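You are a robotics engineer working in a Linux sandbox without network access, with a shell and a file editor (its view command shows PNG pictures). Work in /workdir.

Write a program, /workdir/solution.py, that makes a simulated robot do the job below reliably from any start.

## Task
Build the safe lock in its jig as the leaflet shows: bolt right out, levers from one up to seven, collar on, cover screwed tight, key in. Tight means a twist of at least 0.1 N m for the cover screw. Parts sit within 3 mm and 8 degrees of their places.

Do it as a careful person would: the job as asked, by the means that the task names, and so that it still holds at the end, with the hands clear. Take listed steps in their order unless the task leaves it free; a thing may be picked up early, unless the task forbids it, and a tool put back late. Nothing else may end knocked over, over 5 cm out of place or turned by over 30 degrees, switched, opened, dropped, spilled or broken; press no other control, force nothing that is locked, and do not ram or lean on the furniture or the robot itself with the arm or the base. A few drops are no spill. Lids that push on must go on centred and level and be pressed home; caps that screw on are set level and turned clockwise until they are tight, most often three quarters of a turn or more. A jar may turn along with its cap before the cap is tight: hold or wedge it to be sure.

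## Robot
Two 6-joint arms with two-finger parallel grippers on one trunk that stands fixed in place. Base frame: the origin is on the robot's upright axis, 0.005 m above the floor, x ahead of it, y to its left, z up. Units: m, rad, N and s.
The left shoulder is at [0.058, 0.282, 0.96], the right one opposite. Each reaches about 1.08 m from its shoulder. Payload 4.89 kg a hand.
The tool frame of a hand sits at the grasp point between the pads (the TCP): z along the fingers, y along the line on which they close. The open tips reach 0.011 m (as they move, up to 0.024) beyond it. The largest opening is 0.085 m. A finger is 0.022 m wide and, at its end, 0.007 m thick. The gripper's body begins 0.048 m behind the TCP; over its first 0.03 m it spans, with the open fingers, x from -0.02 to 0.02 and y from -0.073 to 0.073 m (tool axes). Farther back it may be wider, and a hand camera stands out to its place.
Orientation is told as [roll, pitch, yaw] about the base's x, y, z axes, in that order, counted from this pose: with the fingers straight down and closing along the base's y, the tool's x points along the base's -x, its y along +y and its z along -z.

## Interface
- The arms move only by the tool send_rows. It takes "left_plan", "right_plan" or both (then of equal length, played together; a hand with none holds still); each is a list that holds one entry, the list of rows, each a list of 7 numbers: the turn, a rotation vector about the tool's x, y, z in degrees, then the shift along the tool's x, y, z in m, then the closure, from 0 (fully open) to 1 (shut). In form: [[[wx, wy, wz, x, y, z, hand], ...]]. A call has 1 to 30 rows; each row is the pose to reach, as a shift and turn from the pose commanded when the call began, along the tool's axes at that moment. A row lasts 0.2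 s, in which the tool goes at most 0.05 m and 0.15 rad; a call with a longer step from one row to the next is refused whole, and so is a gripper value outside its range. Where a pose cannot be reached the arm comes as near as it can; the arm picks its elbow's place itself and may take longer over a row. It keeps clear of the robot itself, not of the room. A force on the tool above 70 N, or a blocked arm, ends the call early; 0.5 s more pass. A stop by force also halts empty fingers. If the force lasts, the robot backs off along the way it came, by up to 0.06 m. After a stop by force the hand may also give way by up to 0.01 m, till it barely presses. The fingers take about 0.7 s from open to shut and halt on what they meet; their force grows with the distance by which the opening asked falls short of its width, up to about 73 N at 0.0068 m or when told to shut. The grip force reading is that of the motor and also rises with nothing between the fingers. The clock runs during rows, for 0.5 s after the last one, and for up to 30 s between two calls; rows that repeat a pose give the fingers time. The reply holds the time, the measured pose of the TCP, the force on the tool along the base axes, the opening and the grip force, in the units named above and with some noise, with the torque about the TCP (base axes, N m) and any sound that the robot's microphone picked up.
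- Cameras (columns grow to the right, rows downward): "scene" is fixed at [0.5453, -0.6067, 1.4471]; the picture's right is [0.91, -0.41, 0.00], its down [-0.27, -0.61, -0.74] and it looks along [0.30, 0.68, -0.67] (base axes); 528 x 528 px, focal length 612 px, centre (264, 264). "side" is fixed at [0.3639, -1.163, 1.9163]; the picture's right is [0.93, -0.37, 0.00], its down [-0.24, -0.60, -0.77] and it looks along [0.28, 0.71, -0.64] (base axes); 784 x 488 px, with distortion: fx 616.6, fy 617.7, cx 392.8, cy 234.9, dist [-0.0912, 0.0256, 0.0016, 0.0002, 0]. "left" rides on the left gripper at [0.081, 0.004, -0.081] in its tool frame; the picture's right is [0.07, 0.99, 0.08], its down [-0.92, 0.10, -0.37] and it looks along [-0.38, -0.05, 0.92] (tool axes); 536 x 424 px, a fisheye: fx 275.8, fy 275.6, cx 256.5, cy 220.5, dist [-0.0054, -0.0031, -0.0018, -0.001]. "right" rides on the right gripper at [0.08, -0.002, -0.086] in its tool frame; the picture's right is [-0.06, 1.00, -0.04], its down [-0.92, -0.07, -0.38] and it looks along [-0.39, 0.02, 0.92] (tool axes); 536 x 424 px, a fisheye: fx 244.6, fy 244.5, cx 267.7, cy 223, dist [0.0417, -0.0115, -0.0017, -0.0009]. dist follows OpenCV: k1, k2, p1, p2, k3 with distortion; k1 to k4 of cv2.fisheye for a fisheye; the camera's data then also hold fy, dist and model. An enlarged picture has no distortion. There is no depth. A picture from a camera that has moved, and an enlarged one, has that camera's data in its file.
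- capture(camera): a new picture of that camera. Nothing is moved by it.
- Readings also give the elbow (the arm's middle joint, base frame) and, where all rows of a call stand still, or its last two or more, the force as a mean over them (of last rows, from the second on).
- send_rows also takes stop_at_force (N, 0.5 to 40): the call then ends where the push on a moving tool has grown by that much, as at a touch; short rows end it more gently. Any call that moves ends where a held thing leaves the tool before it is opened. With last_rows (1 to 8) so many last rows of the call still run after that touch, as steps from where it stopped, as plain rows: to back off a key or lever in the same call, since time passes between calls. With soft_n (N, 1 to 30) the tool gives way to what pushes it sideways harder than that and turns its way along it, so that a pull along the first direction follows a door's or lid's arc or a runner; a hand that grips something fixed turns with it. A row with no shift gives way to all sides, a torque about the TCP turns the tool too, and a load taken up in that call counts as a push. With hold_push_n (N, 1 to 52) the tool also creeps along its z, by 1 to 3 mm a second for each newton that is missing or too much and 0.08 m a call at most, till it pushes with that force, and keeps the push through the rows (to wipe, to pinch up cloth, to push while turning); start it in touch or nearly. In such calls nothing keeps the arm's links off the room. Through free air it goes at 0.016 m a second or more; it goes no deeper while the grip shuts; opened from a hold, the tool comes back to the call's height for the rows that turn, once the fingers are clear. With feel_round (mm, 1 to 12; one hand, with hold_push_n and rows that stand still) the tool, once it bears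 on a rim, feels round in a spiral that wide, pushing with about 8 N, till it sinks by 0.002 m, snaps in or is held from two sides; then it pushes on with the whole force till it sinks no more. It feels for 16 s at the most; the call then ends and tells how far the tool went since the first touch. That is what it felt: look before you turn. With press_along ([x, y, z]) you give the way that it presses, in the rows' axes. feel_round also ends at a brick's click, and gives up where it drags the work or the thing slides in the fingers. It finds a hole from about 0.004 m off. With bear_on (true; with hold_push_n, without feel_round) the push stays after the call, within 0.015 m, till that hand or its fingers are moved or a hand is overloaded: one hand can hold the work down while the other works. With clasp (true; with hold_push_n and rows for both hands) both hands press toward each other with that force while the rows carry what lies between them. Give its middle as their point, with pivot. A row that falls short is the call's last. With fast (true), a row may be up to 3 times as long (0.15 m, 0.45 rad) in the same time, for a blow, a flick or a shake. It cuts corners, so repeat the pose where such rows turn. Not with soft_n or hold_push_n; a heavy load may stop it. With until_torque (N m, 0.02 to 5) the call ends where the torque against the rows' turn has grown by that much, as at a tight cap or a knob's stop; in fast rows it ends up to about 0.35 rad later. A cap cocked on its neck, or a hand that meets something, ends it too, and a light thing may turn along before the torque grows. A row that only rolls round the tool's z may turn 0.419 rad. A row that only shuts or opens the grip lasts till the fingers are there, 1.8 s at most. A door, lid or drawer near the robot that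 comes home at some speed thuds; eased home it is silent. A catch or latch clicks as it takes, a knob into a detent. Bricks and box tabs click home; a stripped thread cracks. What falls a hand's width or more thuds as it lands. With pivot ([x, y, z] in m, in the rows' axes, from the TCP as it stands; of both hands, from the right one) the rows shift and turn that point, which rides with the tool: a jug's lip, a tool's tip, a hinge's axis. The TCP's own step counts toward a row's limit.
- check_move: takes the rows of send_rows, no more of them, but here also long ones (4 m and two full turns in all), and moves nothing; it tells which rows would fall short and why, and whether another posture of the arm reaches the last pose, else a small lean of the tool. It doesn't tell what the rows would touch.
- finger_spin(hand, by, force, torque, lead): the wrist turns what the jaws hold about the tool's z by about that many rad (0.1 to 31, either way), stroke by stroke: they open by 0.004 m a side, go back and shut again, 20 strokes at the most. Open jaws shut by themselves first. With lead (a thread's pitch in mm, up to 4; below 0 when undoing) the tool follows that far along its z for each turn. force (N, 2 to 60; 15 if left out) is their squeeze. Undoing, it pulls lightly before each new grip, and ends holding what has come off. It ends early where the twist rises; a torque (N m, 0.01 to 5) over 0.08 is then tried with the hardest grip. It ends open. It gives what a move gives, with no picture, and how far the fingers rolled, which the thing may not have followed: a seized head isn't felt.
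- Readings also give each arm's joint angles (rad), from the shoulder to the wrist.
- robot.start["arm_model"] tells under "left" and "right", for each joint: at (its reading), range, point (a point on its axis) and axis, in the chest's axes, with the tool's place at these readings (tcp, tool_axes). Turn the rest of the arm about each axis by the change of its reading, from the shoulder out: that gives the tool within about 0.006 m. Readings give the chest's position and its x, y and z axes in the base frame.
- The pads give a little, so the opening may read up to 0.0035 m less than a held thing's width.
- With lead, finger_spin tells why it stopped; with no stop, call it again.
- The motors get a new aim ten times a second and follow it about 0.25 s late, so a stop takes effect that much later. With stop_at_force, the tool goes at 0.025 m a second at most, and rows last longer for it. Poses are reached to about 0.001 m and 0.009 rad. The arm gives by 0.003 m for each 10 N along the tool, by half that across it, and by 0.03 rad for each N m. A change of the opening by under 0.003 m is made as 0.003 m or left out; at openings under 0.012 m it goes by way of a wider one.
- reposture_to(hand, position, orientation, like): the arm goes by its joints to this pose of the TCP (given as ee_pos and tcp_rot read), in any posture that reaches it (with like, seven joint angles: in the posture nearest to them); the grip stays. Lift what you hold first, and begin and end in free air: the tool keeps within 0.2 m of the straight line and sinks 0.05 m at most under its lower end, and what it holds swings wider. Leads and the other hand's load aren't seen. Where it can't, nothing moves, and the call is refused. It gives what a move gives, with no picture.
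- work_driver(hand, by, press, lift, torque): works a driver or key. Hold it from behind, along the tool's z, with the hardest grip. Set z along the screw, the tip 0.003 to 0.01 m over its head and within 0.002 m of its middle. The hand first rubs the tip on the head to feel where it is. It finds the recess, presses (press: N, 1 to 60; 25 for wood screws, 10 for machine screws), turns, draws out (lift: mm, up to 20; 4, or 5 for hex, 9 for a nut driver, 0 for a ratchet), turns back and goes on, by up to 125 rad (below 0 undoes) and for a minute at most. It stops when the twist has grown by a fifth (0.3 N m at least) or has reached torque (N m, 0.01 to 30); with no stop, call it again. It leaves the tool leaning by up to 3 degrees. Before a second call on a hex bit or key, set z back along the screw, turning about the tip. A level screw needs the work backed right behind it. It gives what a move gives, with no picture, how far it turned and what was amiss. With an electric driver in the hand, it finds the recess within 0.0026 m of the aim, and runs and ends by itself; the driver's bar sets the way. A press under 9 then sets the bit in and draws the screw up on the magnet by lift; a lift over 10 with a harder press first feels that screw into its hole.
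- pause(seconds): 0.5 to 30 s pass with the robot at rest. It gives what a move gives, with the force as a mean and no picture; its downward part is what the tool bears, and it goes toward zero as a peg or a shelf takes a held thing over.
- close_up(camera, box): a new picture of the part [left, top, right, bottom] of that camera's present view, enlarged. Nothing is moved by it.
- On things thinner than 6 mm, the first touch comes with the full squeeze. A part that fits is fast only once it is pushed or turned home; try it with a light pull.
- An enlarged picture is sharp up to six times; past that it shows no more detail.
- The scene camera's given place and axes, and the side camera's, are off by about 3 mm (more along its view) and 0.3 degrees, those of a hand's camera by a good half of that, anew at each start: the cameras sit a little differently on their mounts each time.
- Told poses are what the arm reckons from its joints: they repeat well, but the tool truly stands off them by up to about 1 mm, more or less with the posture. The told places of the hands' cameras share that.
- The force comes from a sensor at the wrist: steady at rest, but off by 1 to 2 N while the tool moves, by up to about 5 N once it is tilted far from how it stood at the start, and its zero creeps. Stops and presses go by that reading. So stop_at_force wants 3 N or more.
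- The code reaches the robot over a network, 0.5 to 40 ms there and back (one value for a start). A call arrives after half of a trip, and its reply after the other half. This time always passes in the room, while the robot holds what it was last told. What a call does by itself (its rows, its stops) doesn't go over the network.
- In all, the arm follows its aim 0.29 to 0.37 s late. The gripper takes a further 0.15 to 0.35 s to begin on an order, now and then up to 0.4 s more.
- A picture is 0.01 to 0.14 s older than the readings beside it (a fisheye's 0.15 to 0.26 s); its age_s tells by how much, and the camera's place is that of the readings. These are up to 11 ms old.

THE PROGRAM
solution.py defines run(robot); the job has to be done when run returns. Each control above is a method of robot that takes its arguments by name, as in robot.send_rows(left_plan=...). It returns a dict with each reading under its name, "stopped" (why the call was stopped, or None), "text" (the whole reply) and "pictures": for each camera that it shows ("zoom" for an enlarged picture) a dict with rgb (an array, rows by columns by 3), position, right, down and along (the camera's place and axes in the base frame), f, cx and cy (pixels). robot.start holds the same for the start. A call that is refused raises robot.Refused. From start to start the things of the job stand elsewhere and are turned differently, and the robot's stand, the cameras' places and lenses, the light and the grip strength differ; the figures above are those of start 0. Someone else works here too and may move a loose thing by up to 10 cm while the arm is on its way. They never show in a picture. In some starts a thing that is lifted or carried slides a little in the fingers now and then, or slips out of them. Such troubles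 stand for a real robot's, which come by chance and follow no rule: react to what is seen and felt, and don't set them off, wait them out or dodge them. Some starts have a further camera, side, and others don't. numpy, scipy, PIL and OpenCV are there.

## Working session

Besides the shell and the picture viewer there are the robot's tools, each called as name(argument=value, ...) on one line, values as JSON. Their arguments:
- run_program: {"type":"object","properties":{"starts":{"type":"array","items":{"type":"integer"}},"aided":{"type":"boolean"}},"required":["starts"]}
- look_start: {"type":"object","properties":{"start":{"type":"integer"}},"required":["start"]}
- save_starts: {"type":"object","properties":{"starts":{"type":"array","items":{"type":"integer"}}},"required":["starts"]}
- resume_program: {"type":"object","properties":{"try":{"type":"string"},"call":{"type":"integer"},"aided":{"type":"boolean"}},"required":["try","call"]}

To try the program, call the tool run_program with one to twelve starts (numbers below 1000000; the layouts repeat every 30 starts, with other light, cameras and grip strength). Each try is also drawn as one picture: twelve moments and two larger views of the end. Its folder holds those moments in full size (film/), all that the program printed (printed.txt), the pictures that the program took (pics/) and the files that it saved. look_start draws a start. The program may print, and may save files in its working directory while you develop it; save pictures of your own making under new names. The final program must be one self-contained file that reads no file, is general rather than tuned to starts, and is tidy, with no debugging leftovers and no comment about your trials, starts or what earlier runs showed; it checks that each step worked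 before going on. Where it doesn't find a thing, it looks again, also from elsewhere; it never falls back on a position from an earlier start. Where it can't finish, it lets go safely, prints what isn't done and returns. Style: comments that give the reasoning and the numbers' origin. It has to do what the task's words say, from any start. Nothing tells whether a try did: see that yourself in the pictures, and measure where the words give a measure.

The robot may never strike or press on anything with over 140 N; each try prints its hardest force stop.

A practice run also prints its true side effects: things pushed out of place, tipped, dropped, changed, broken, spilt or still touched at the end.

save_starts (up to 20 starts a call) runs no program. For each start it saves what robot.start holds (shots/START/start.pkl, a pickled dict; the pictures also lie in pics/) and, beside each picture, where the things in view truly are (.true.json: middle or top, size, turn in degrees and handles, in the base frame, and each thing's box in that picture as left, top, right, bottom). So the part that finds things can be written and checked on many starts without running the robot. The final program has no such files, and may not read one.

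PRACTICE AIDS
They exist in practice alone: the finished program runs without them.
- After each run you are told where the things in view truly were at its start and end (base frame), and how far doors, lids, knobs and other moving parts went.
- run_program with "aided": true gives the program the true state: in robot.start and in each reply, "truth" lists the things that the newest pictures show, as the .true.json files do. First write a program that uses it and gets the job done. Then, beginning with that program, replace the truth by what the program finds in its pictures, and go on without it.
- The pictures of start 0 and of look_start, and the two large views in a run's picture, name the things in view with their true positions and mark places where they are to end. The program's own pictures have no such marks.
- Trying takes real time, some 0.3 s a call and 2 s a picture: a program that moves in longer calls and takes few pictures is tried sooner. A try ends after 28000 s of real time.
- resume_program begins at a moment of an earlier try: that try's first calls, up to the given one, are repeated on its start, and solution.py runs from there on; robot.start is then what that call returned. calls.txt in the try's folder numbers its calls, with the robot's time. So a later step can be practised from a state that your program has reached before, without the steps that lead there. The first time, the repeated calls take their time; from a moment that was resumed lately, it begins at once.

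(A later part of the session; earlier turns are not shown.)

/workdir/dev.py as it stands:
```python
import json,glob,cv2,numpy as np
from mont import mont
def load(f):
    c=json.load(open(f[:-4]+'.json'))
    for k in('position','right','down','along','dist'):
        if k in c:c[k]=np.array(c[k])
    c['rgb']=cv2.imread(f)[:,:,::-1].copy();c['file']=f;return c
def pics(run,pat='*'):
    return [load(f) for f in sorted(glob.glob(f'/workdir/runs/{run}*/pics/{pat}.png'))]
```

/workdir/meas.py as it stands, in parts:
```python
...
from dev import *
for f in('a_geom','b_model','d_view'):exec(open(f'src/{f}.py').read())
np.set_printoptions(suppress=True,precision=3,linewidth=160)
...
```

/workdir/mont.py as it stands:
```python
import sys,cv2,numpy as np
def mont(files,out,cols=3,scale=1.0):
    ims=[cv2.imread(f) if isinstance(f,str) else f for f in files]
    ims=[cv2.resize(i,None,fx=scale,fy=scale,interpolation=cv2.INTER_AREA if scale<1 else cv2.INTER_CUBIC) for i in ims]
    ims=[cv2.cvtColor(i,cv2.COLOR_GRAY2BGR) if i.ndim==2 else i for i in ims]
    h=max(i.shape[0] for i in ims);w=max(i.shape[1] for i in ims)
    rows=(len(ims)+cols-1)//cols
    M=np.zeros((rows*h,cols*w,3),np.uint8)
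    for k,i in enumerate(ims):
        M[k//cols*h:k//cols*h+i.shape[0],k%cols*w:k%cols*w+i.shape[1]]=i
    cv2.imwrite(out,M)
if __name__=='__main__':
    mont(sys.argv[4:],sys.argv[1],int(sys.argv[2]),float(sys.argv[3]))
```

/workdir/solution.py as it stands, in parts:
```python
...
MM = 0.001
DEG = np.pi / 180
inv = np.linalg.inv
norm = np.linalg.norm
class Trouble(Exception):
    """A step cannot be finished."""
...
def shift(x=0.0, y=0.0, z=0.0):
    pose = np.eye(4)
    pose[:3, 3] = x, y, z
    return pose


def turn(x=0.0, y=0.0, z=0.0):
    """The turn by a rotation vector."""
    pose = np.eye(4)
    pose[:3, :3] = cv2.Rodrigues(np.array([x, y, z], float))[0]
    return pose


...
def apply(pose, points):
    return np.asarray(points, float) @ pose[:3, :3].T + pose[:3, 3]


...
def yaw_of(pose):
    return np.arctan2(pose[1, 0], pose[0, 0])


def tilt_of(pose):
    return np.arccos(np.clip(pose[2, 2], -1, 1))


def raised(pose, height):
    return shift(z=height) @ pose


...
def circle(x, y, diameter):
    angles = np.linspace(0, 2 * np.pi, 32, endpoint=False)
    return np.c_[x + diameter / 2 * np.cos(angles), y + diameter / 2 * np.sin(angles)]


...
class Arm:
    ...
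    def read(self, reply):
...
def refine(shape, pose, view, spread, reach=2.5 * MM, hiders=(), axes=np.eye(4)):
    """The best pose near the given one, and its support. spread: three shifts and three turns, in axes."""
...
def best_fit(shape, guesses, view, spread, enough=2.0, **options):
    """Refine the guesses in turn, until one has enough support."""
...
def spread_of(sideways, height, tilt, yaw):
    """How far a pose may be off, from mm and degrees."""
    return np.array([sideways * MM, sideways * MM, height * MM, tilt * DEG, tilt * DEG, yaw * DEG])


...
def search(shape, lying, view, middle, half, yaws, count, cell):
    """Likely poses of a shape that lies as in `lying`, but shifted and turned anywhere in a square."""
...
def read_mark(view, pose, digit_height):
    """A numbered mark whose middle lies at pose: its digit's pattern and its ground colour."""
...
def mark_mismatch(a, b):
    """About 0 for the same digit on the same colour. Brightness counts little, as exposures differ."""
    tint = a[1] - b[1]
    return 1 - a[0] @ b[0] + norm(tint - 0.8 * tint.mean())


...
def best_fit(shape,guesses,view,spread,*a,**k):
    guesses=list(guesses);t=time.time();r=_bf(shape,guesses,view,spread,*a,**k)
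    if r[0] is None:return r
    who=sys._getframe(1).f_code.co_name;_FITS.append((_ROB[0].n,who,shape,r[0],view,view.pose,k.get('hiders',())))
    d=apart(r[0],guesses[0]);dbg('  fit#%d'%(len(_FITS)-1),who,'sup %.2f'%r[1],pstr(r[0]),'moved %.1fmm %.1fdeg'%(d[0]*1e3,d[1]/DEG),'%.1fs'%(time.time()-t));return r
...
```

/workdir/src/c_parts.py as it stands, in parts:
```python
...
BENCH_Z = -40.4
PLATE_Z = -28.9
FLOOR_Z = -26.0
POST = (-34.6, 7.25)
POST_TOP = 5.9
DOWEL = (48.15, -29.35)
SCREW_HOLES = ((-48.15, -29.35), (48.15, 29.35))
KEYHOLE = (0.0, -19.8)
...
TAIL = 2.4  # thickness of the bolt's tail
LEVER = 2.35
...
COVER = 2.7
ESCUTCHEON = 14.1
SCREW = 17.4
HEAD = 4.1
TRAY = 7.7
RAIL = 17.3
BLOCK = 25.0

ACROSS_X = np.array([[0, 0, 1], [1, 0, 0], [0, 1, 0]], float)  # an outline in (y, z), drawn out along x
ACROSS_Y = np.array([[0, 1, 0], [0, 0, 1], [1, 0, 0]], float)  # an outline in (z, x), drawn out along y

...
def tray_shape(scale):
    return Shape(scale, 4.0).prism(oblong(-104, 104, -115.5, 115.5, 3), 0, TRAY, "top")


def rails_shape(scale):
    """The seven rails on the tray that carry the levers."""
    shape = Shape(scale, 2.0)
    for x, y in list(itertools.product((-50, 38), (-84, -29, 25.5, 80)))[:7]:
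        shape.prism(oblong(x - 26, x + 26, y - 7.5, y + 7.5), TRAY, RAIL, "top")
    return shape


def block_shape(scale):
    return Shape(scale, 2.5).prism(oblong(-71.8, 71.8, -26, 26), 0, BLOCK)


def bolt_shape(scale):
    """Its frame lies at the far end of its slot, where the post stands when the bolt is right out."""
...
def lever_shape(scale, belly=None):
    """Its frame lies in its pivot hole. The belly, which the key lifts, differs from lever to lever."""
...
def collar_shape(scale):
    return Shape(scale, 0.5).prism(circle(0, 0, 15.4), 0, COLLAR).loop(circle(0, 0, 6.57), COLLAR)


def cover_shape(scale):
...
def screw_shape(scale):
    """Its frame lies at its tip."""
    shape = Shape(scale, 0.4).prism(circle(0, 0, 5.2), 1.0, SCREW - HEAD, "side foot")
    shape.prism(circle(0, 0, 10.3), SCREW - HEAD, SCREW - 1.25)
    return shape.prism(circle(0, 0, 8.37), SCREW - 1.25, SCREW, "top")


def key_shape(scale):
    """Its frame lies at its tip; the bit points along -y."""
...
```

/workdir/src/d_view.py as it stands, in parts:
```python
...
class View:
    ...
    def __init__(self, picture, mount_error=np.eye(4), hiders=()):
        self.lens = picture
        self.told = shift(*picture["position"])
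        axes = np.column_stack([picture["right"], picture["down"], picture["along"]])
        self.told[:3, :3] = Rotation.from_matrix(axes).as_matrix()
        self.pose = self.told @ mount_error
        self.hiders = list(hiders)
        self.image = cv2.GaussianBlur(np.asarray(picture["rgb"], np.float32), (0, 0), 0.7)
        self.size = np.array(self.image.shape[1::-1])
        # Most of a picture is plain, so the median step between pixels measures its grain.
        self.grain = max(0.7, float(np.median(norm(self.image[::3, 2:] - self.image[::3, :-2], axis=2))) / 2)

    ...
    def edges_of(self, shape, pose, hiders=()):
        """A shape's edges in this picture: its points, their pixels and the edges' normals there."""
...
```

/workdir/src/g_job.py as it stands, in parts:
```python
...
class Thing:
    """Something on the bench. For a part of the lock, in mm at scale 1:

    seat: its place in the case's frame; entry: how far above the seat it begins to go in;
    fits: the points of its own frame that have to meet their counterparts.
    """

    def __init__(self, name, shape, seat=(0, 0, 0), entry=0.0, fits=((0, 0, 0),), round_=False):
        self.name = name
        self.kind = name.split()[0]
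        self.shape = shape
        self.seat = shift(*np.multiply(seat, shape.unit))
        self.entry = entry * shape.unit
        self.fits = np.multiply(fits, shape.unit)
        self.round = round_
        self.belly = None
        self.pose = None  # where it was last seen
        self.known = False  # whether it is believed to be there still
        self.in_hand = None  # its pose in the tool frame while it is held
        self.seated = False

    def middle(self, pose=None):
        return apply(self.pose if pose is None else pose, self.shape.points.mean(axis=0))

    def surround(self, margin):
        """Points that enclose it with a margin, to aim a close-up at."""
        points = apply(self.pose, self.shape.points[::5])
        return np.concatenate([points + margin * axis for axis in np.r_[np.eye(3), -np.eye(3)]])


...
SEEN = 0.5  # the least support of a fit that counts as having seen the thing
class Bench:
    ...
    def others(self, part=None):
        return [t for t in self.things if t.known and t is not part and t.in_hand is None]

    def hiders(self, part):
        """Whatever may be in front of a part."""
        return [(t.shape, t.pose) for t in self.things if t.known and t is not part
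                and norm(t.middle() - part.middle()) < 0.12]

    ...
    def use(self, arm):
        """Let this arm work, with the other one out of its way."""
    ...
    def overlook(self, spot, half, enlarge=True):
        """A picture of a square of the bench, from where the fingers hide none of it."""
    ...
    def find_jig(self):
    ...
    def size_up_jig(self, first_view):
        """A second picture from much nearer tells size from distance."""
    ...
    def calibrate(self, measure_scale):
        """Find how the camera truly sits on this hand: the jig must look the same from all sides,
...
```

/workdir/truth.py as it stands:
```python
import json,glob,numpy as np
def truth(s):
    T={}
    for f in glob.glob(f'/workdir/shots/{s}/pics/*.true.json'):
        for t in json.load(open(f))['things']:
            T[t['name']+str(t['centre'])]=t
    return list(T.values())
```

View /workdir/v/a.png

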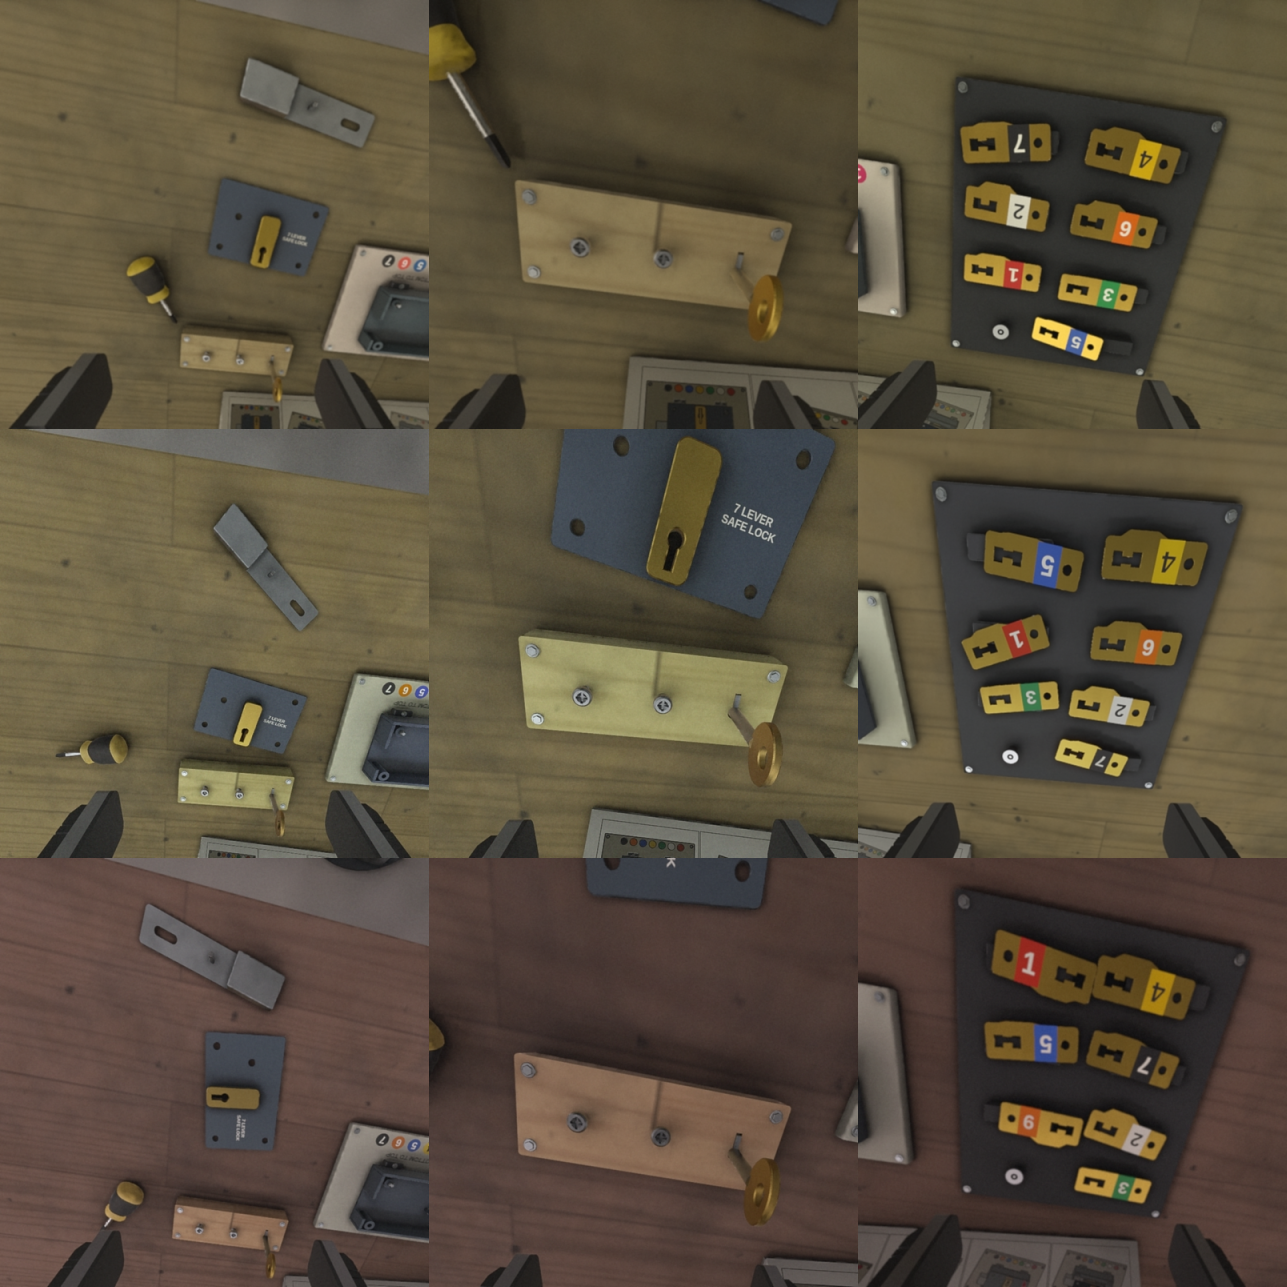

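```bash
cd /workdir && python3 - <<'E'
import pickle,numpy as np
s,c=pickle.load(open('runs/008_start1/rec.pkl','rb'))
print({k:(v if k not in('pictures','arm_model','text') else '..') for k,v in c[14][2].items()})
print(c[14][2]['text'])
print(c[15][2].keys());print(c[4][2])
print(s['arm_model']['left']['range'])
print([ (n,list(o.get('pictures',{}))) for n,k,o in c[:8]])
E
cat src/x2.py; python3 - <<'E'
from truth import *
for s in list(range(20))+[30,31,32,60,61]:
    T=truth(s)
    print(s,[(t['name'][:9],t['yaw'],t['tilt']) for t in T if t['tilt']>1 or 'key' in t['name']])
E
```

```text
{'stopped': "stopped in row 11 (right hand): the force on the tool changed by as much as was asked; the commanded pose now lies on the row's line, as far along as the tool got", 'text': '..', 'clock': 32.0, 'left_ee_pos': [0.5501, 0.4997, 0.99], 'left_tcp_rot': [0.0, 0.0, 0.002], 'left_contact_force': [-0.3, 0.5, 0.1], 'left_torque': [-0.05, -0.03, 0.01], 'left_gripper_width': 0.0852, 'left_grip_force': 0.1, 'left_joint angles': [-0.435, 0.04, 0.0, 1.93, 1.97, 1.571, -0.433], 'left_elbow': [0.0779, 0.4208, 1.385], 'right_ee_pos': [0.7791, -0.1078, 0.7709], 'right_tcp_rot': [0.0, -0.002, -0.092], 'right_contact_force': [-0.1, -0.3, 1.5], 'right_torque': [0.04, -0.01, 0.01], 'right_gripper_width': 0.0137, 'right_grip_force': 0.0, 'right_joint angles': [0.239, 0.92, 0.0, 1.203, 2.122, 1.573, 0.33], 'right_elbow': [0.3869, -0.333, 1.2179], "right joints allow a turn about the tool's z of": [2.618, -3.316], 'chest position': [0.0001, 0.0001, 0.96], 'chest axes': [[1.0, 0.0, 0.0], [0.0, 1.0, 0.0], [0.0, 0.0, 1.0]], 'stopped in row 11 (right hand)': "the force on the tool changed by as much as was asked; the commanded pose now lies on the row's line, as far along as the tool got", 'truth':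 [{'name': 'red marked lever', 'centre': [0.861, 0.138, 0.754], 'size': [0.069, 0.028, 0.002], 'yaw': -95.0, 'tilt': 0, 'foot_top_z': [0.753, 0.755]}, {'name': 'white marked lever', 'centre': [0.804, 0.142, 0.754], 'size': [0.069, 0.03, 0.002], 'yaw': -97.0, 'tilt': 0, 'foot_top_z': [0.753, 0.755]}, {'name': 'green marked lever', 'centre': [0.874, 0.225, 0.754], 'size': [0.069, 0.025, 0.002], 'yaw': -96.0, 'tilt': 0, 'foot_top_z': [0.753, 0.755]}, {'name': 'yellow marked lever', 'centre': [0.761, 0.238, 0.754], 'size': [0.069, 0.029, 0.002], 'yaw': -99.0, 'tilt': 0, 'foot_top_z': [0.753, 0.755]}, {'name': 'blue marked lever', 'centre': [0.924, 0.201, 0.753], 'size': [0.069, 0.026, 0.002], 'yaw': -99.0, 'tilt': 14, 'foot_top_z': [0.743, 0.762]}, {'name': 'orange marked lever', 'centre': [0.813, 0.231, 0.754], 'size': [0.069, 0.03, 0.002], 'yaw': -97.0, 'tilt': 0, 'foot_top_z': [0.753, 0.755]}, {'name': 'black marked lever', 'centre': [0.758, 0.141, 0.754], 'size': [0.069, 0.027, 0.002], 'yaw': -85.0, 'tilt': 0, 'foot_top_z': [0.753, 0.755]}, {'name': 'lever collar', 'centre': [0.921, 0.137, 0.755], 'size': [0.015, 0.015, 0.004], 'yaw': -95.0, 'tilt': 0, 'foot_top_z': [0.753, 0.757]}, {'name': 'lock bolt', 'centre': [0.641, -0.224, 0.746], 'size': [0.127, 0.027, 0.023], 'yaw': -103.0, 'tilt': 0, 'foot_top_z': [0.735, 0.758]}, {'name': 'lock cover', 'centre': [0.752, -0.252, 0.742], 'size': [0.119, 0.08, 0.014], 'yaw': 79.0, 'tilt': 0, 'foot_top_z': [0.735, 0.749]}, {'name': 'safe key', 'centre': [0.916, -0.231, 0.784], 'size': [0.007, 0.029, 0.087], 'yaw': -95.0, 'tilt': 0, 'foot_top_z': [0.741, 0.827]}, {'name': 'cover screw', 'centre': [0.907, -0.274, 0.762], 'size': [0.01, 0.01, 0.017], 'yaw': -95.0, 'tilt': 0, 'foot_top_z': [0.754, 0.771]}, {'name': 'cover screw', 'centre':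 [0.904, -0.317, 0.762], 'size': [0.01, 0.01, 0.017], 'yaw': -95.0, 'tilt': 0, 'foot_top_z': [0.754, 0.771]}, {'name': 'stubby screwdriver', 'centre': [0.829, -0.375, 0.751], 'size': [0.091, 0.034, 0.031], 'yaw': 25.0, 'tilt': 0, 'foot_top_z': [0.735, 0.766], 'handles': [[0.807, -0.385, 0.75]]}, {'name': 'leaflet', 'centre': [1.092, -0.091, 0.866], 'size': [0.415, 0.19, 0.262], 'yaw': -93.0, 'tilt': 0, 'foot_top_z': [0.735, 0.997]}], 'pictures': '..'}
clock: 32.0
left_ee_pos: [0.5501, 0.4997, 0.99]
left_tcp_rot: [0.0, 0.0, 0.002]
left_contact_force: [-0.3, 0.5, 0.1]
left_torque: [-0.05, -0.03, 0.01]
left_gripper_width: 0.0852
left_grip_force: 0.1
left_joint angles: [-0.435, 0.04, 0.0, 1.93, 1.97, 1.571, -0.433]
left_elbow: [0.0779, 0.4208, 1.385]
right_ee_pos: [0.7791, -0.1078, 0.7709]
right_tcp_rot: [0.0, -0.002, -0.092]
right_contact_force: [-0.1, -0.3, 1.5]
right_torque: [0.04, -0.01, 0.01]
right_gripper_width: 0.0137
right_grip_force: 0.0
right_joint angles: [0.239, 0.92, 0.0, 1.203, 2.122, 1.573, 0.33]
right_elbow: [0.3869, -0.333, 1.2179]
right joints allow a turn about the tool's z of: [2.618, -3.316]
chest position: [0.0001, 0.0001, 0.96]
chest axes: [[1.0, 0.0, 0.0], [0.0, 1.0, 0.0], [0.0, 0.0, 1.0]]
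stopped in row 11 (right hand): the force on the tool changed by as much as was asked; the commanded pose now lies on the row's line, as far along as the tool got
dict_keys(['stopped', 'text', 'clock', 'left_ee_pos', 'left_tcp_rot', 'left_contact_force', 'left_torque', 'left_gripper_width', 'left_grip_force', 'left_joint angles', 'left_elbow', 'right_ee_pos', 'right_tcp_rot', 'right_contact_force', 'right_torque', 'right_gripper_width', 'right_grip_force', 'right_joint angles', 'right_elbow', "right joints allow a turn about the tool's z of", 'chest position', 'chest axes', 'truth', 'pictures'])
{'stopped': None, 'text': '1.31 times; it has an f, cx and cy of its own', '1.31 times; it has an f, cx and cy of its own': '', 'truth': [{'name': 'red marked lever', 'centre': [0.861, 0.138, 0.754], 'size': [0.069, 0.028, 0.002], 'yaw': -95.0, 'tilt': 0, 'foot_top_z': [0.753, 0.755]}, {'name': 'white marked lever', 'centre': [0.804, 0.142, 0.754], 'size': [0.069, 0.03, 0.002], 'yaw': -97.0, 'tilt': 0, 'foot_top_z': [0.753, 0.755]}, {'name': 'green marked lever', 'centre': [0.874, 0.225, 0.754], 'size': [0.069, 0.025, 0.002], 'yaw': -96.0, 'tilt': 0, 'foot_top_z': [0.753, 0.755]}, {'name': 'yellow marked lever', 'centre': [0.761, 0.238, 0.754], 'size': [0.069, 0.029, 0.002], 'yaw': -99.0, 'tilt': 0, 'foot_top_z': [0.753, 0.755]}, {'name': 'blue marked lever', 'centre': [0.924, 0.201, 0.753], 'size': [0.069, 0.026, 0.002], 'yaw': -99.0, 'tilt': 14, 'foot_top_z': [0.743, 0.762]}, {'name': 'orange marked lever', 'centre': [0.813, 0.231, 0.754], 'size': [0.069, 0.03, 0.002], 'yaw': -97.0, 'tilt': 0, 'foot_top_z': [0.753, 0.755]}, {'name': 'black marked lever', 'centre': [0.758, 0.141, 0.754], 'size': [0.069, 0.027, 0.002], 'yaw': -85.0, 'tilt': 0, 'foot_top_z': [0.753, 0.755]}, {'name':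 'lever collar', 'centre': [0.921, 0.137, 0.755], 'size': [0.015, 0.015, 0.004], 'yaw': -95.0, 'tilt': 0, 'foot_top_z': [0.753, 0.757]}, {'name': 'lock bolt', 'centre': [0.641, -0.224, 0.746], 'size': [0.127, 0.027, 0.023], 'yaw': -103.0, 'tilt': 0, 'foot_top_z': [0.735, 0.758]}, {'name': 'lock cover', 'centre': [0.752, -0.252, 0.742], 'size': [0.119, 0.08, 0.014], 'yaw': 79.0, 'tilt': 0, 'foot_top_z': [0.735, 0.749]}, {'name': 'safe key', 'centre': [0.916, -0.231, 0.784], 'size': [0.007, 0.029, 0.087], 'yaw': -95.0, 'tilt': 0, 'foot_top_z': [0.741, 0.827]}, {'name': 'cover screw', 'centre': [0.907, -0.274, 0.762], 'size': [0.01, 0.01, 0.017], 'yaw': -95.0, 'tilt': 0, 'foot_top_z': [0.754, 0.771]}, {'name': 'cover screw', 'centre': [0.904, -0.317, 0.762], 'size': [0.01, 0.01, 0.017], 'yaw': -95.0, 'tilt': 0, 'foot_top_z': [0.754, 0.771]}, {'name': 'leaflet', 'centre': [1.092, -0.091, 0.866], 'size': [0.415, 0.19, 0.262], 'yaw': -93.0, 'tilt': 0, 'foot_top_z': [0.735, 0.997]}, {'name': 'stubby screwdriver', 'centre': [0.829, -0.375, 0.751], 'size': [0.091, 0.034, 0.031], 'yaw': 25.0, 'tilt': 0, 'foot_top_z': [0.735, 0.766], 'handles': [[0.807, -0.385, 0.75]]}], 'pictures': {'zoom': {'position': array([ 0.7902, -0.0541,  0.9565]), 'right': array([-0.055 ,  0.9975,  0.0443]), 'down': array([0.8745, 0.0267, 0.4842]), 'along': array([ 0.4818,  0.0654, -0.8738]), 'f': 350.6, 'cx': 302.2, 'cy': 407.6, 'age_s': 0.194}}}
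[[-2.96706, 2.96706], [-1.65806, 1.95477], [0.0, 0.0], [0.03491, 2.86234], [-1.15192, 4.76475], [-2.96706, 2.96706], [-3.05433, 3.05433]]
[('send_rows', []), ('send_rows', []), ('capture', ['right']), ('send_rows', []), ('close_up', ['zoom']), ('send_rows', []), ('close_up', ['zoom']), ('send_rows', [])]
def run(robot):
    np.set_printoptions(suppress=True,precision=1,linewidth=160)
    R=Arm(robot,'right');out=open('log.txt','w')
    aim=[R.pose];q0=[None]
    def go(n,*ts,step=.04,rest=1,**kw):
        path=[]
        for a,b in zip((aim[0],*ts),ts):path+=R.line(a,b,step)
        R.pose=aim[0];R.follow(path,rest,**kw);aim[0]=ts[-1]
        q=np.array(R.reply['right_joint angles'])[[0,1,3,4,5,6]]*1e3
        if q0[0] is None:q0[0]=q
        print(n,(place_of(R.pose)-place_of(T))*1e3,rotvec_of(R.pose@inv(T))*1e3,q-q0[0],file=out)
    T=tool_pose((.83,-.02,.86),0)
    go('arr',raised(T,.01),T)
    for k in (1,2,3,4,5,6,5,4,3,2,1,0):go('x%.1f'%(k*.2),shift(x=k*.2*MM)@T)
    for k in (1,2,3,4,3,2,1,0):go('y%.1f'%(k*.3),shift(y=k*.3*MM)@T)
    for k in (1,2,3,4,5,4,3,2,1,0):go('rx%d'%(k*3),tool_pose((.83,-.02,.86),0,(k*.003,0)))
    for k in (1,2,3,2,1,0):t=shift(k*.2*MM,k*.2*MM)@T;go('hop xy%.1f'%(k*.2),raised(t,.004),t,step=.0021)
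    for k in (1,2,3,4,3,2,1,0):t=tool_pose((.83,-.02,.86),k*.003,(k*.003,0));go('hop rxz%d'%(k*3),raised(t,.004),t,step=.0021)
    for k in (1,2,3,2,1,0):t=tool_pose((.83+k*.0002,-.02+k*.0002,.86),k*.002,(k*.002,0));go('wig %d'%(k*2),shift(.003,.003,.004)@t@turn(.02,.02,.02),t,step=.0021)
    for k in range(1,7):go('down%d'%(k*5),raised(T,-.005*k),step=.0013,stop_at_force=4,rest=0)
    for k in range(1,5):go('down%.1f'%(30+k*.3),raised(T,-.03-.0003*k))
    out.close()
0 [('safe key', -93.0, 2)]
1 [('blue mark', -99.0, 14), ('safe key', -95.0, 0)]
2 [('safe key', -85.0, 2)]
3 [('safe key', -88.0, 2)]
4 [('safe key', -94.0, 0)]
5 [('safe key', -95.0, 2)]
6 [('safe key', -91.0, 2)]
7 [('safe key', -95.0, 0)]
8 [('safe key', -96.0, 0)]
9 [('safe key', -87.0, 2)]
10 [('safe key', -96.0, 2)]
11 [('safe key', -84.0, 0)]
12 [('safe key', -92.0, 0)]
13 [('safe key', -91.0, 2)]
14 [('safe key', -97.0, 2)]
15 [('safe key', -86.0, 2)]
16 [('safe key', -95.0, 2)]
17 [('safe key', -90.0, 2)]
18 [('safe key', -89.0, 0)]
19 [('safe key', -91.0, 0)]
30 [('safe key', -93.0, 2)]
31 [('blue mark', -99.0, 14), ('safe key', -95.0, 0)]
32 [('safe key', -85.0, 2)]
60 [('safe key', -93.0, 2)]
61 [('blue mark', -99.0, 14), ('safe key', -95.0, 0)]
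```

```bash
cd /workdir && python3 - <<'E'
import re
p='src/c_parts.py';s=open(p).read()
s=s.replace("BLOCK = 25.0\n","BLOCK = 25.0\nPEG = (43.1, 81.3)  # on the tray, for the collar\nSOCKETS = ((-47.8, 2.6), (-4.8, 0.0), (38.9, 0.0))  # in the block, for the key and the screws\n")
open(p,'w').write(s)
E
cat > src/h_finder.py <<'E'


class Finder(Bench):
    """Finding the lock's parts."""

    def survey(self):
        self.use(self.right)
        self.size_up_jig(self.find_jig())
        self.calibrate(measure_scale=True)
        scale = self.scale
        self.tray, self.rails = Thing("tray", tray_shape(scale)), Thing("rails", rails_shape(scale))
        self.block = Thing("block", block_shape(scale))
        self.bolt = Thing("bolt", bolt_shape(scale), (*POST, FLOOR_Z), POST_TOP, ((0, 0, 0), (93, 0, 0)))
        stack = FLOOR_Z + TAIL + LEVER * np.arange(8)
        self.levers = [Thing(f"lever {k + 1}", lever_shape(scale), (*POST, stack[k]), POST_TOP, ((0, 0, 0), (30, 0, 0)))
                       for k in range(7)]
        self.collar = Thing("collar", collar_shape(scale), (*POST, stack[7]), POST_TOP)
        self.cover = Thing("cover", cover_shape(scale), (0, 0, 0), POST_TOP, ((*POST, 0), (*DOWEL, 0)))
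        self.screws = [Thing(f"screw {k + 1}", screw_shape(scale), (*hole, COVER + HEAD - SCREW), COVER)
                       for k, hole in enumerate(SCREW_HOLES)]
        self.key = Thing("key", key_shape(scale), (*KEYHOLE, FLOOR_Z), ESCUTCHEON, ((0, 0, 0), (0, -11, 0)))
        self.parts = [self.bolt, *self.levers, self.collar, self.cover, *self.screws, self.key]
        self.things += [self.tray, self.rails, self.block, *self.parts]

        # The kit is laid out on both sides of the jig.
        self.find([self.block, self.cover, self.bolt], apply(self.jig.pose, (0.25, -0.07, 0)), 0.18)
        self.find([self.key, *self.screws], self.block.middle(), 0.1)
        self.find([self.tray, *self.levers, self.collar], apply(self.jig.pose, (-0.24, -0.03, 0)), 0.145)

    def find(self, things, spot, half):
        """Look for things around a spot, then from beside it, then all over the bench."""
        looks = [(spot, half), (spot + (0.03, 0.03, 0), max(half, 0.14))]
        looks += [(spot + (x, y, 0), 0.1) for x, y in ((0.07, -0.07), (-0.07, -0.07), (-0.07, 0.07), (0.07, 0.07))]
        bench = [apply(self.jig.pose, (x, y, 0)) for x in np.arange(-0.45, 0.5, 0.18) for y in (-0.18, 0.02)]
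        looks += [(place, 0.12) for place in sorted(bench, key=lambda place: norm(place - spot))]
        for spot, half in looks:
            side = apply(inv(self.jig.pose), spot)[0]
            if abs(side) > 0.12:
                self.use(self.right if side > 0 else self.left)
            view = self.overlook(spot, half)
            for thing in things:
                if not thing.known:
                    self.spot(thing, view, spot, 1.15 * half)
            if all(thing.known for thing in things):
                return
        raise Trouble("not found: " + ", ".join(thing.name for thing in things if not thing.known))

    def rests_of(self, thing):
        """The heights over the bench (mm) at which a thing may lie, the usual one first."""
        if thing.kind in ("tray", "block"):
            return [0]
        usual = {"lever": [RAIL, TRAY], "collar": [RAIL, TRAY]}.get(thing.kind, [])
        return [*usual, 0, PLATE_Z - BENCH_Z, thing.seat[2, 3] / self.unit - BENCH_Z, -BENCH_Z]

    def guesses_for(self, thing, view, spot, half):
        """Groups of poses that a thing may have in a picture, the likeliest group first."""
        if thing.kind == "collar" and self.tray.known:
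            yield [self.tray.pose @ shift(*np.array([*PEG, RAIL]) * self.unit)]
        if thing.kind in ("key", "screw"):
            foot, yaws = (5.8, (0, 180, 90, 270)) if thing.kind == "key" else (19.4, (0,))
            yield [self.block.pose @ shift(*np.array([end * x, y, foot]) * self.unit) @ turn(z=yaw * DEG)
                   for end in (1, -1) for x, y in SOCKETS for yaw in yaws]
            return
        cell = {"lever": 0.8, "collar": 0.6, "tray": 2.0}.get(thing.kind, 1.3) * MM
        if thing.kind in ("tray", "block"):  # screwed down in line with the jig
            yaws = yaw_of(self.jig.pose) + np.arange(-12, 13) * DEG
        else:
            yaws = [0.0] if thing.round else np.arange(0, 360, 3) * DEG
        count = 12 if thing.kind == "lever" else 3
        for height in self.rests_of(thing):
            if (thing.kind, height) not in view.searches:
                lying = shift(z=self.top + height * self.unit)
                view.searches[thing.kind, height] = search(thing.shape, lying, view, spot, half, yaws, count, cell)
            yield [pose for score, pose in view.searches[thing.kind, height] if score > 0.2]

    def spot(self, thing, view, spot, half):
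        """Take the best of the guesses that is clearly seen, is the right lever, and is nothing known already."""
        for guesses in self.guesses_for(thing, view, spot, half):
            best = SEEN
            for guess in guesses:
                middle = thing.middle(guess)
                if any(t.kind == thing.kind and not t.seated and norm(t.middle() - middle) < 0.012 for t in self.others()):
                    continue
                tilt = {"lever": 6, "key": 2}.get(thing.kind, 0.3)
                pose, support = best_fit(thing.shape, [guess], view, spread_of(3, 0.7, tilt, 4),
                                         hiders=self.hiders(thing, guess))
                if support > best and self.bears_its_mark(thing, view, pose):
                    thing.pose, best = pose, support
            if best > SEEN:
                thing.known = True
                if thing is self.tray:
                    self.rails.pose, self.rails.known = thing.pose, True
                return

    def bears_its_mark(self, thing, view, pose):
        """A lever's number and colour must be more like its own in the jig's legend than like any other."""
        if thing.kind != "lever":
            return True
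        mark = read_mark(view, pose @ shift(14.55 * self.unit, 0, LEVER * self.unit), 12 * self.unit)
        mismatches = [mark_mismatch(mark, known) for known in self.legend[self.arm]]
        dbg('    mark', thing.name, np.array(mismatches))
        return self.levers[int(np.argmin(mismatches))] is thing
E
python3 - <<'E'
p='/workdir/src/g_job.py';s=open(p).read()
s=s.replace('''    seat: its place in the case's frame; entry: how far above the seat it begins to go in;''','''    seat: its place in the case's frame; mouth: the height there at which it begins to go in;''')
s=s.replace("seat=(0, 0, 0), entry=0.0, fits=((0, 0, 0),), round_=False):","seat=(0, 0, 0), mouth=0.0, fits=((0, 0, 0),)):")
s=s.replace("self.entry = entry * shape.unit","self.entry = (mouth - seat[2]) * shape.unit")
s=s.replace("self.round = round_",'self.round = self.kind in ("collar", "screw")')
s=s.replace('''    def hiders(self, part):
        """Whatever may be in front of a part."""
        return [(t.shape, t.pose) for t in self.things if t.known and t is not part
                and norm(t.middle() - part.middle()) < 0.12]''','''    def hiders(self, part, pose=None):
        """Whatever may be in front of a part, drawn a little low so that what it lies on hides none of it."""
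        return [(t.shape, raised(t.pose, -1.5 * MM)) for t in self.things if t.known and t is not part
                and t.kind not in ("tray", "rails") and norm(t.middle() - part.middle(pose)) < 0.12]''')
open(p,'w').write(s)
p='/workdir/src/d_view.py';s=open(p).read()
s=s.replace("        self.hiders = list(hiders)\n","        self.hiders = list(hiders)\n        self.searches = {}  # results of search(), which like things share\n")
open(p,'w').write(s)
E
cat > replay.py <<'E'
"""python3 replay.py RUNDIR [solution file]: runs a program against the recorded replies."""
import pickle,glob,sys,os,cv2,numpy as np
from mont import mont
class End(BaseException):pass
class Replay:
    replay=True
    class Refused(Exception):pass
    def __init__(s,run):
        s.start,s.calls=pickle.load(open(run+'/rec.pkl','rb'));s.i=0
        s.files=[f for f in sorted(glob.glob(run+'/pics/*.png'),key=lambda f:int(os.path.basename(f).split('_')[0]))]
        n=sum(len(c[2].get('pictures',{})) for c in s.calls);s.files=s.files[len(s.files)-n:]
    def __getattr__(s,name):
        def f(**kw):
            if s.i>=len(s.calls) or s.calls[s.i][0]!=name:raise End('replay diverges at call %d: %s'%(s.i+1,name))
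            o=s.calls[s.i][2];s.i+=1
            if o.get('refused'):raise s.Refused(o['refused'])
            for p in o.get('pictures',{}).values():p['file']=s.files.pop(0);p['rgb']=cv2.imread(p['file'])[:,:,::-1].copy()
            return o
        return f
def program(src):
    G={'__name__':'sol'};exec(compile(open(src).read(),src,'exec'),G);return G
def replay(run,src=None):
    run=glob.glob('/workdir/runs/'+run)[0];G=program(src or run+'/solution.py');G['run'](Replay(run));return G
E
cat > fits.py <<'E'
"""python3 fits.py RUN out.png cols size i j k ...: overlays of logged fits"""
import sys,pickle,glob,os,cv2,numpy as np
from mont import mont
def draw(run,ids,size):
    run=glob.glob('/workdir/runs/'+run)[0];F=pickle.load(open(run+'/fits.pkl','rb'));st,calls=pickle.load(open(run+'/rec.pkl','rb'))
    files=sorted(glob.glob(run+'/pics/*.png'),key=lambda f:int(os.path.basename(f).split('_')[0]))
    nums=[i+1 for i,c in enumerate(calls) for _ in c[2].get('pictures',{})];files=dict(zip(nums,files[len(files)-len(nums):]))
    out=[]
    for i in ids:
        if i.startswith('c'):n,who,px=int(i[1:]),'',[]
        else:n,who,px=F[int(i)][:3]
        im=cv2.imread(files[n]);k=size/max(im.shape)
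        im=cv2.resize((255*(im/255)**0.75).astype(np.uint8),None,fx=k,fy=k,interpolation=cv2.INTER_AREA if k<1 else cv2.INTER_CUBIC)
        for q in px:
            u,v=np.round((q+.5)*k-.5).astype(int);im[v:v+1,u:u+1]=(255,0,255)
            if size>300:cv2.circle(im,(int(u),int(v)),1,(255,0,255),-1)
        cv2.putText(im,'%s %s'%(i,who),(2,12),0,.4,(0,255,255));out.append(im)
    return out
if __name__=='__main__':
    mont(draw(sys.argv[1],sys.argv[5:],int(sys.argv[4])),sys.argv[2],int(sys.argv[3]))
E
cat > t1.py <<'E'
import sys,re,time
from dev import *
from truth import truth
for f in 'a_geom b_model c_parts d_view e_arm f_find g_job h_finder'.split():exec(open(f'src/{f}.py').read())
from replay import Replay
np.set_printoptions(suppress=True,precision=2,linewidth=200)
M=[]
def dbg(*a):M.append(a[2])
ims=[]
for st in (1,5,8):
    r=Replay(f'runs/008_start{st}');b=Finder(r);V=[]
    ov=b.overlook
    def o(*a,**k):V.append(ov(*a,**k));return V[-1]
    b.overlook=o;t=time.time();M.clear()
    try:b.survey()
    except BaseException as e:print(repr(e))
    print(st,'time',time.time()-t,'margins',sorted({(int(m.argmin())+1,round(float(np.sort(m)[0]),1),round(float(np.sort(m)[1]),1)) for m in M}));T=truth(st)
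    for th in b.things:
        if th.known:
            p=th.shape.points;c=apply(th.pose,(p.min(0)+p.max(0))/2);n=min(T,key=lambda t:norm(c-t['centre']))
            v=V[-1] if th.kind in('tray','rails','lever','collar') else V[-2] if th.kind in('key','screw') else V[-3]
            sup=refine(th.shape,th.pose,v,spread_of(1,.5,1,1),hiders=b.hiders(th))[1]
            print('  ',th.name,n['name'][:6],(c-n['centre'])*1e3,'%.0f/%.0f %.0f/%.0f sup %.2f'%(yaw_of(th.pose)/DEG,n['yaw'],tilt_of(th.pose)/DEG,n['tilt'],sup))
    for v in V[-3:]:
        im=(255*(v.lens['rgb'][:,:,::-1]/255)**0.7).astype(np.uint8).copy()
        for th in b.things:
            if th.known:
                for q in v.edges_of(th.shape,th.pose,b.hiders(th))[1]:cv2.circle(im,tuple(int(round(a)) for a in q),0,(255,0,255),-1)
        ims.append(im)
mont(ims[:3]+ims[6:],'v/a.png',3)
E
python3 t1.py
```

```text
End('replay diverges at call 37: send_rows')
1 time 7.880498886108398 margins [(1, 0.5, 0.6), (2, 0.0, 0.5), (3, 0.2, 0.7), (4, 0.7, 1.2), (5, 0.2, 1.0), (6, 0.7, 0.7), (7, 0.1, 0.6)]
   jig safe k [-75.3  174.09 -21.65] -95/-95 0/0 sup 0.92
   block cover  [ -0.86  -6.12 -13.36] -95/-95 0/0 sup 0.84
   bolt lock b [-0.46 -1.01  1.54] -103/-103 0/0 sup 0.92
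   lever 1 red ma [1.24 0.14 0.37] -96/-95 5/0 sup 1.00
   lever 2 white  [2.81 0.02 0.81] -98/-97 3/0 sup 0.96
   lever 3 green  [ 0.54 -0.08  0.36] -95/-96 4/0 sup 1.00
   lever 4 yellow [2.12 0.38 0.82] -99/-99 5/0 sup 1.00
   lever 5 blue m [ 0.23 -0.17  0.64] -100/-99 12/14 sup 0.99
   lever 6 orange [2.36 0.37 0.47] -97/-97 3/0 sup 0.98
   lever 7 black  [1.05 0.64 0.9 ] -85/-85 4/0 sup 0.98
   collar lever  [ 0.29 -0.25 -1.29] 0/-95 0/0 sup 0.82
   cover lock c [ 0.32 -0.82  1.41] 79/79 0/0 sup 0.94
   screw 1 cover  [ 0.46 -0.79  2.39] -95/-95 0/0 sup 0.87
   screw 2 cover  [-0.23 -0.34  2.51] -95/-95 0/0 sup 0.79
   key safe k [ 0.23 -0.78  1.04] 85/-95 1/0 sup 0.75
5 time 7.70489501953125 margins [(1, 0.4, 1.0), (2, 0.1, 0.6), (3, 0.2, 0.6), (4, 0.3, 0.4), (5, 0.2, 0.7), (6, 0.2, 0.5), (7, 0.1, 0.5)]
   jig safe k [-71.9  175.81 -19.73] -96/-95 0/2 sup 0.99
   tray white  [-19.14 -34.05 -11.28] -95/-100 0/0 sup 0.55
   rails white  [-20.54 -28.01  -1.82] -95/-100 0/0 sup 0.61
   block cover  [  0.37  -4.75 -13.25] -95/-95 0/0 sup 0.93
   bolt lock b [1.42 0.87 1.22] -133/-133 0/0 sup 0.94
   lever 1 red ma [2.49 1.3  1.46] -75/-74 2/0 sup 0.98
   lever 2 white  [ 4.19 -0.33  1.36] -99/-100 4/0 sup 1.00
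   lever 3 green  [ 0.53 -0.01  1.3 ] -87/-86 4/0 sup 1.00
   lever 4 yellow [ 3.27 -0.07  1.82] -96/-95 3/0 sup 0.97
   lever 5 blue m [1.35 0.29 2.12] -102/-102 2/0 sup 1.00
   lever 6 orange [ 3.81 -0.37  1.4 ] -95/-95 4/0 sup 1.00
   lever 7 black  [ 2.24 -0.39  1.2 ] -107/-107 3/0 sup 1.00
   collar lever  [0.86 0.36 0.67] 0/-95 0/0 sup 0.81
   cover lock c [ 1.08 -0.06  1.62] 74/74 0/0 sup 0.93
   screw 1 cover  [0.51 0.11 2.8 ] -95/-95 0/0 sup 0.85
   screw 2 cover  [0.66 0.35 2.67] -96/-95 0/0 sup 0.85
   key safe k [0.21 0.56 1.9 ] -94/-95 3/2 sup 0.81
8 time 7.97821307182312 margins [(1, 0.3, 0.8), (2, 0.1, 0.5), (3, 0.1, 0.6), (4, 0.6, 0.9), (5, 0.2, 0.8), (6, 0.3, 0.6), (7, 0.1, 0.6)]
   jig safe k [-72.19 175.15 -20.83] -96/-96 0/0 sup 0.96
   tray orange [-32.29  32.53 -10.53] -96/80 0/0 sup 0.68
   rails black  [ 27.31 -34.2   -0.82] -96/-104 0/0 sup 0.31
   block cover  [ -0.27  -5.78 -15.31] -96/-96 0/0 sup 0.99
   bolt lock b [-0.35 -0.64  0.69] 71/71 0/0 sup 0.92
   lever 1 red ma [-1.38  0.47  1.88] 77/77 3/0 sup 0.92
   lever 2 white  [ 2.42 -1.18  1.84] -107/-107 5/0 sup 0.99
   lever 3 green  [ 0.59 -0.95  1.71] -99/-100 4/0 sup 1.00
   lever 4 yellow [ 2.11 -0.1   1.92] -100/-100 4/0 sup 0.93
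   lever 5 blue m [ 1.2  -0.11  2.46] -90/-90 2/0 sup 0.91
   lever 6 orange [-3.4  -0.1   2.39] 80/80 6/0 sup 0.98
   lever 7 black  [ 1.66 -0.79  2.12] -103/-104 3/0 sup 1.00
   collar lever  [-0.66 -0.21  0.45] 0/-96 0/0 sup 0.82
   cover lock c [-0.16 -1.26  0.45] 1/1 0/0 sup 0.92
   screw 1 cover  [ 0.51 -0.32  0.76] -96/-96 0/0 sup 0.91
   screw 2 cover  [-0.23 -1.02  1.11] -96/-96 0/0 sup 0.87
   key safe k [0.23 0.27 1.32] -95/-96 0/0 sup 0.84
```

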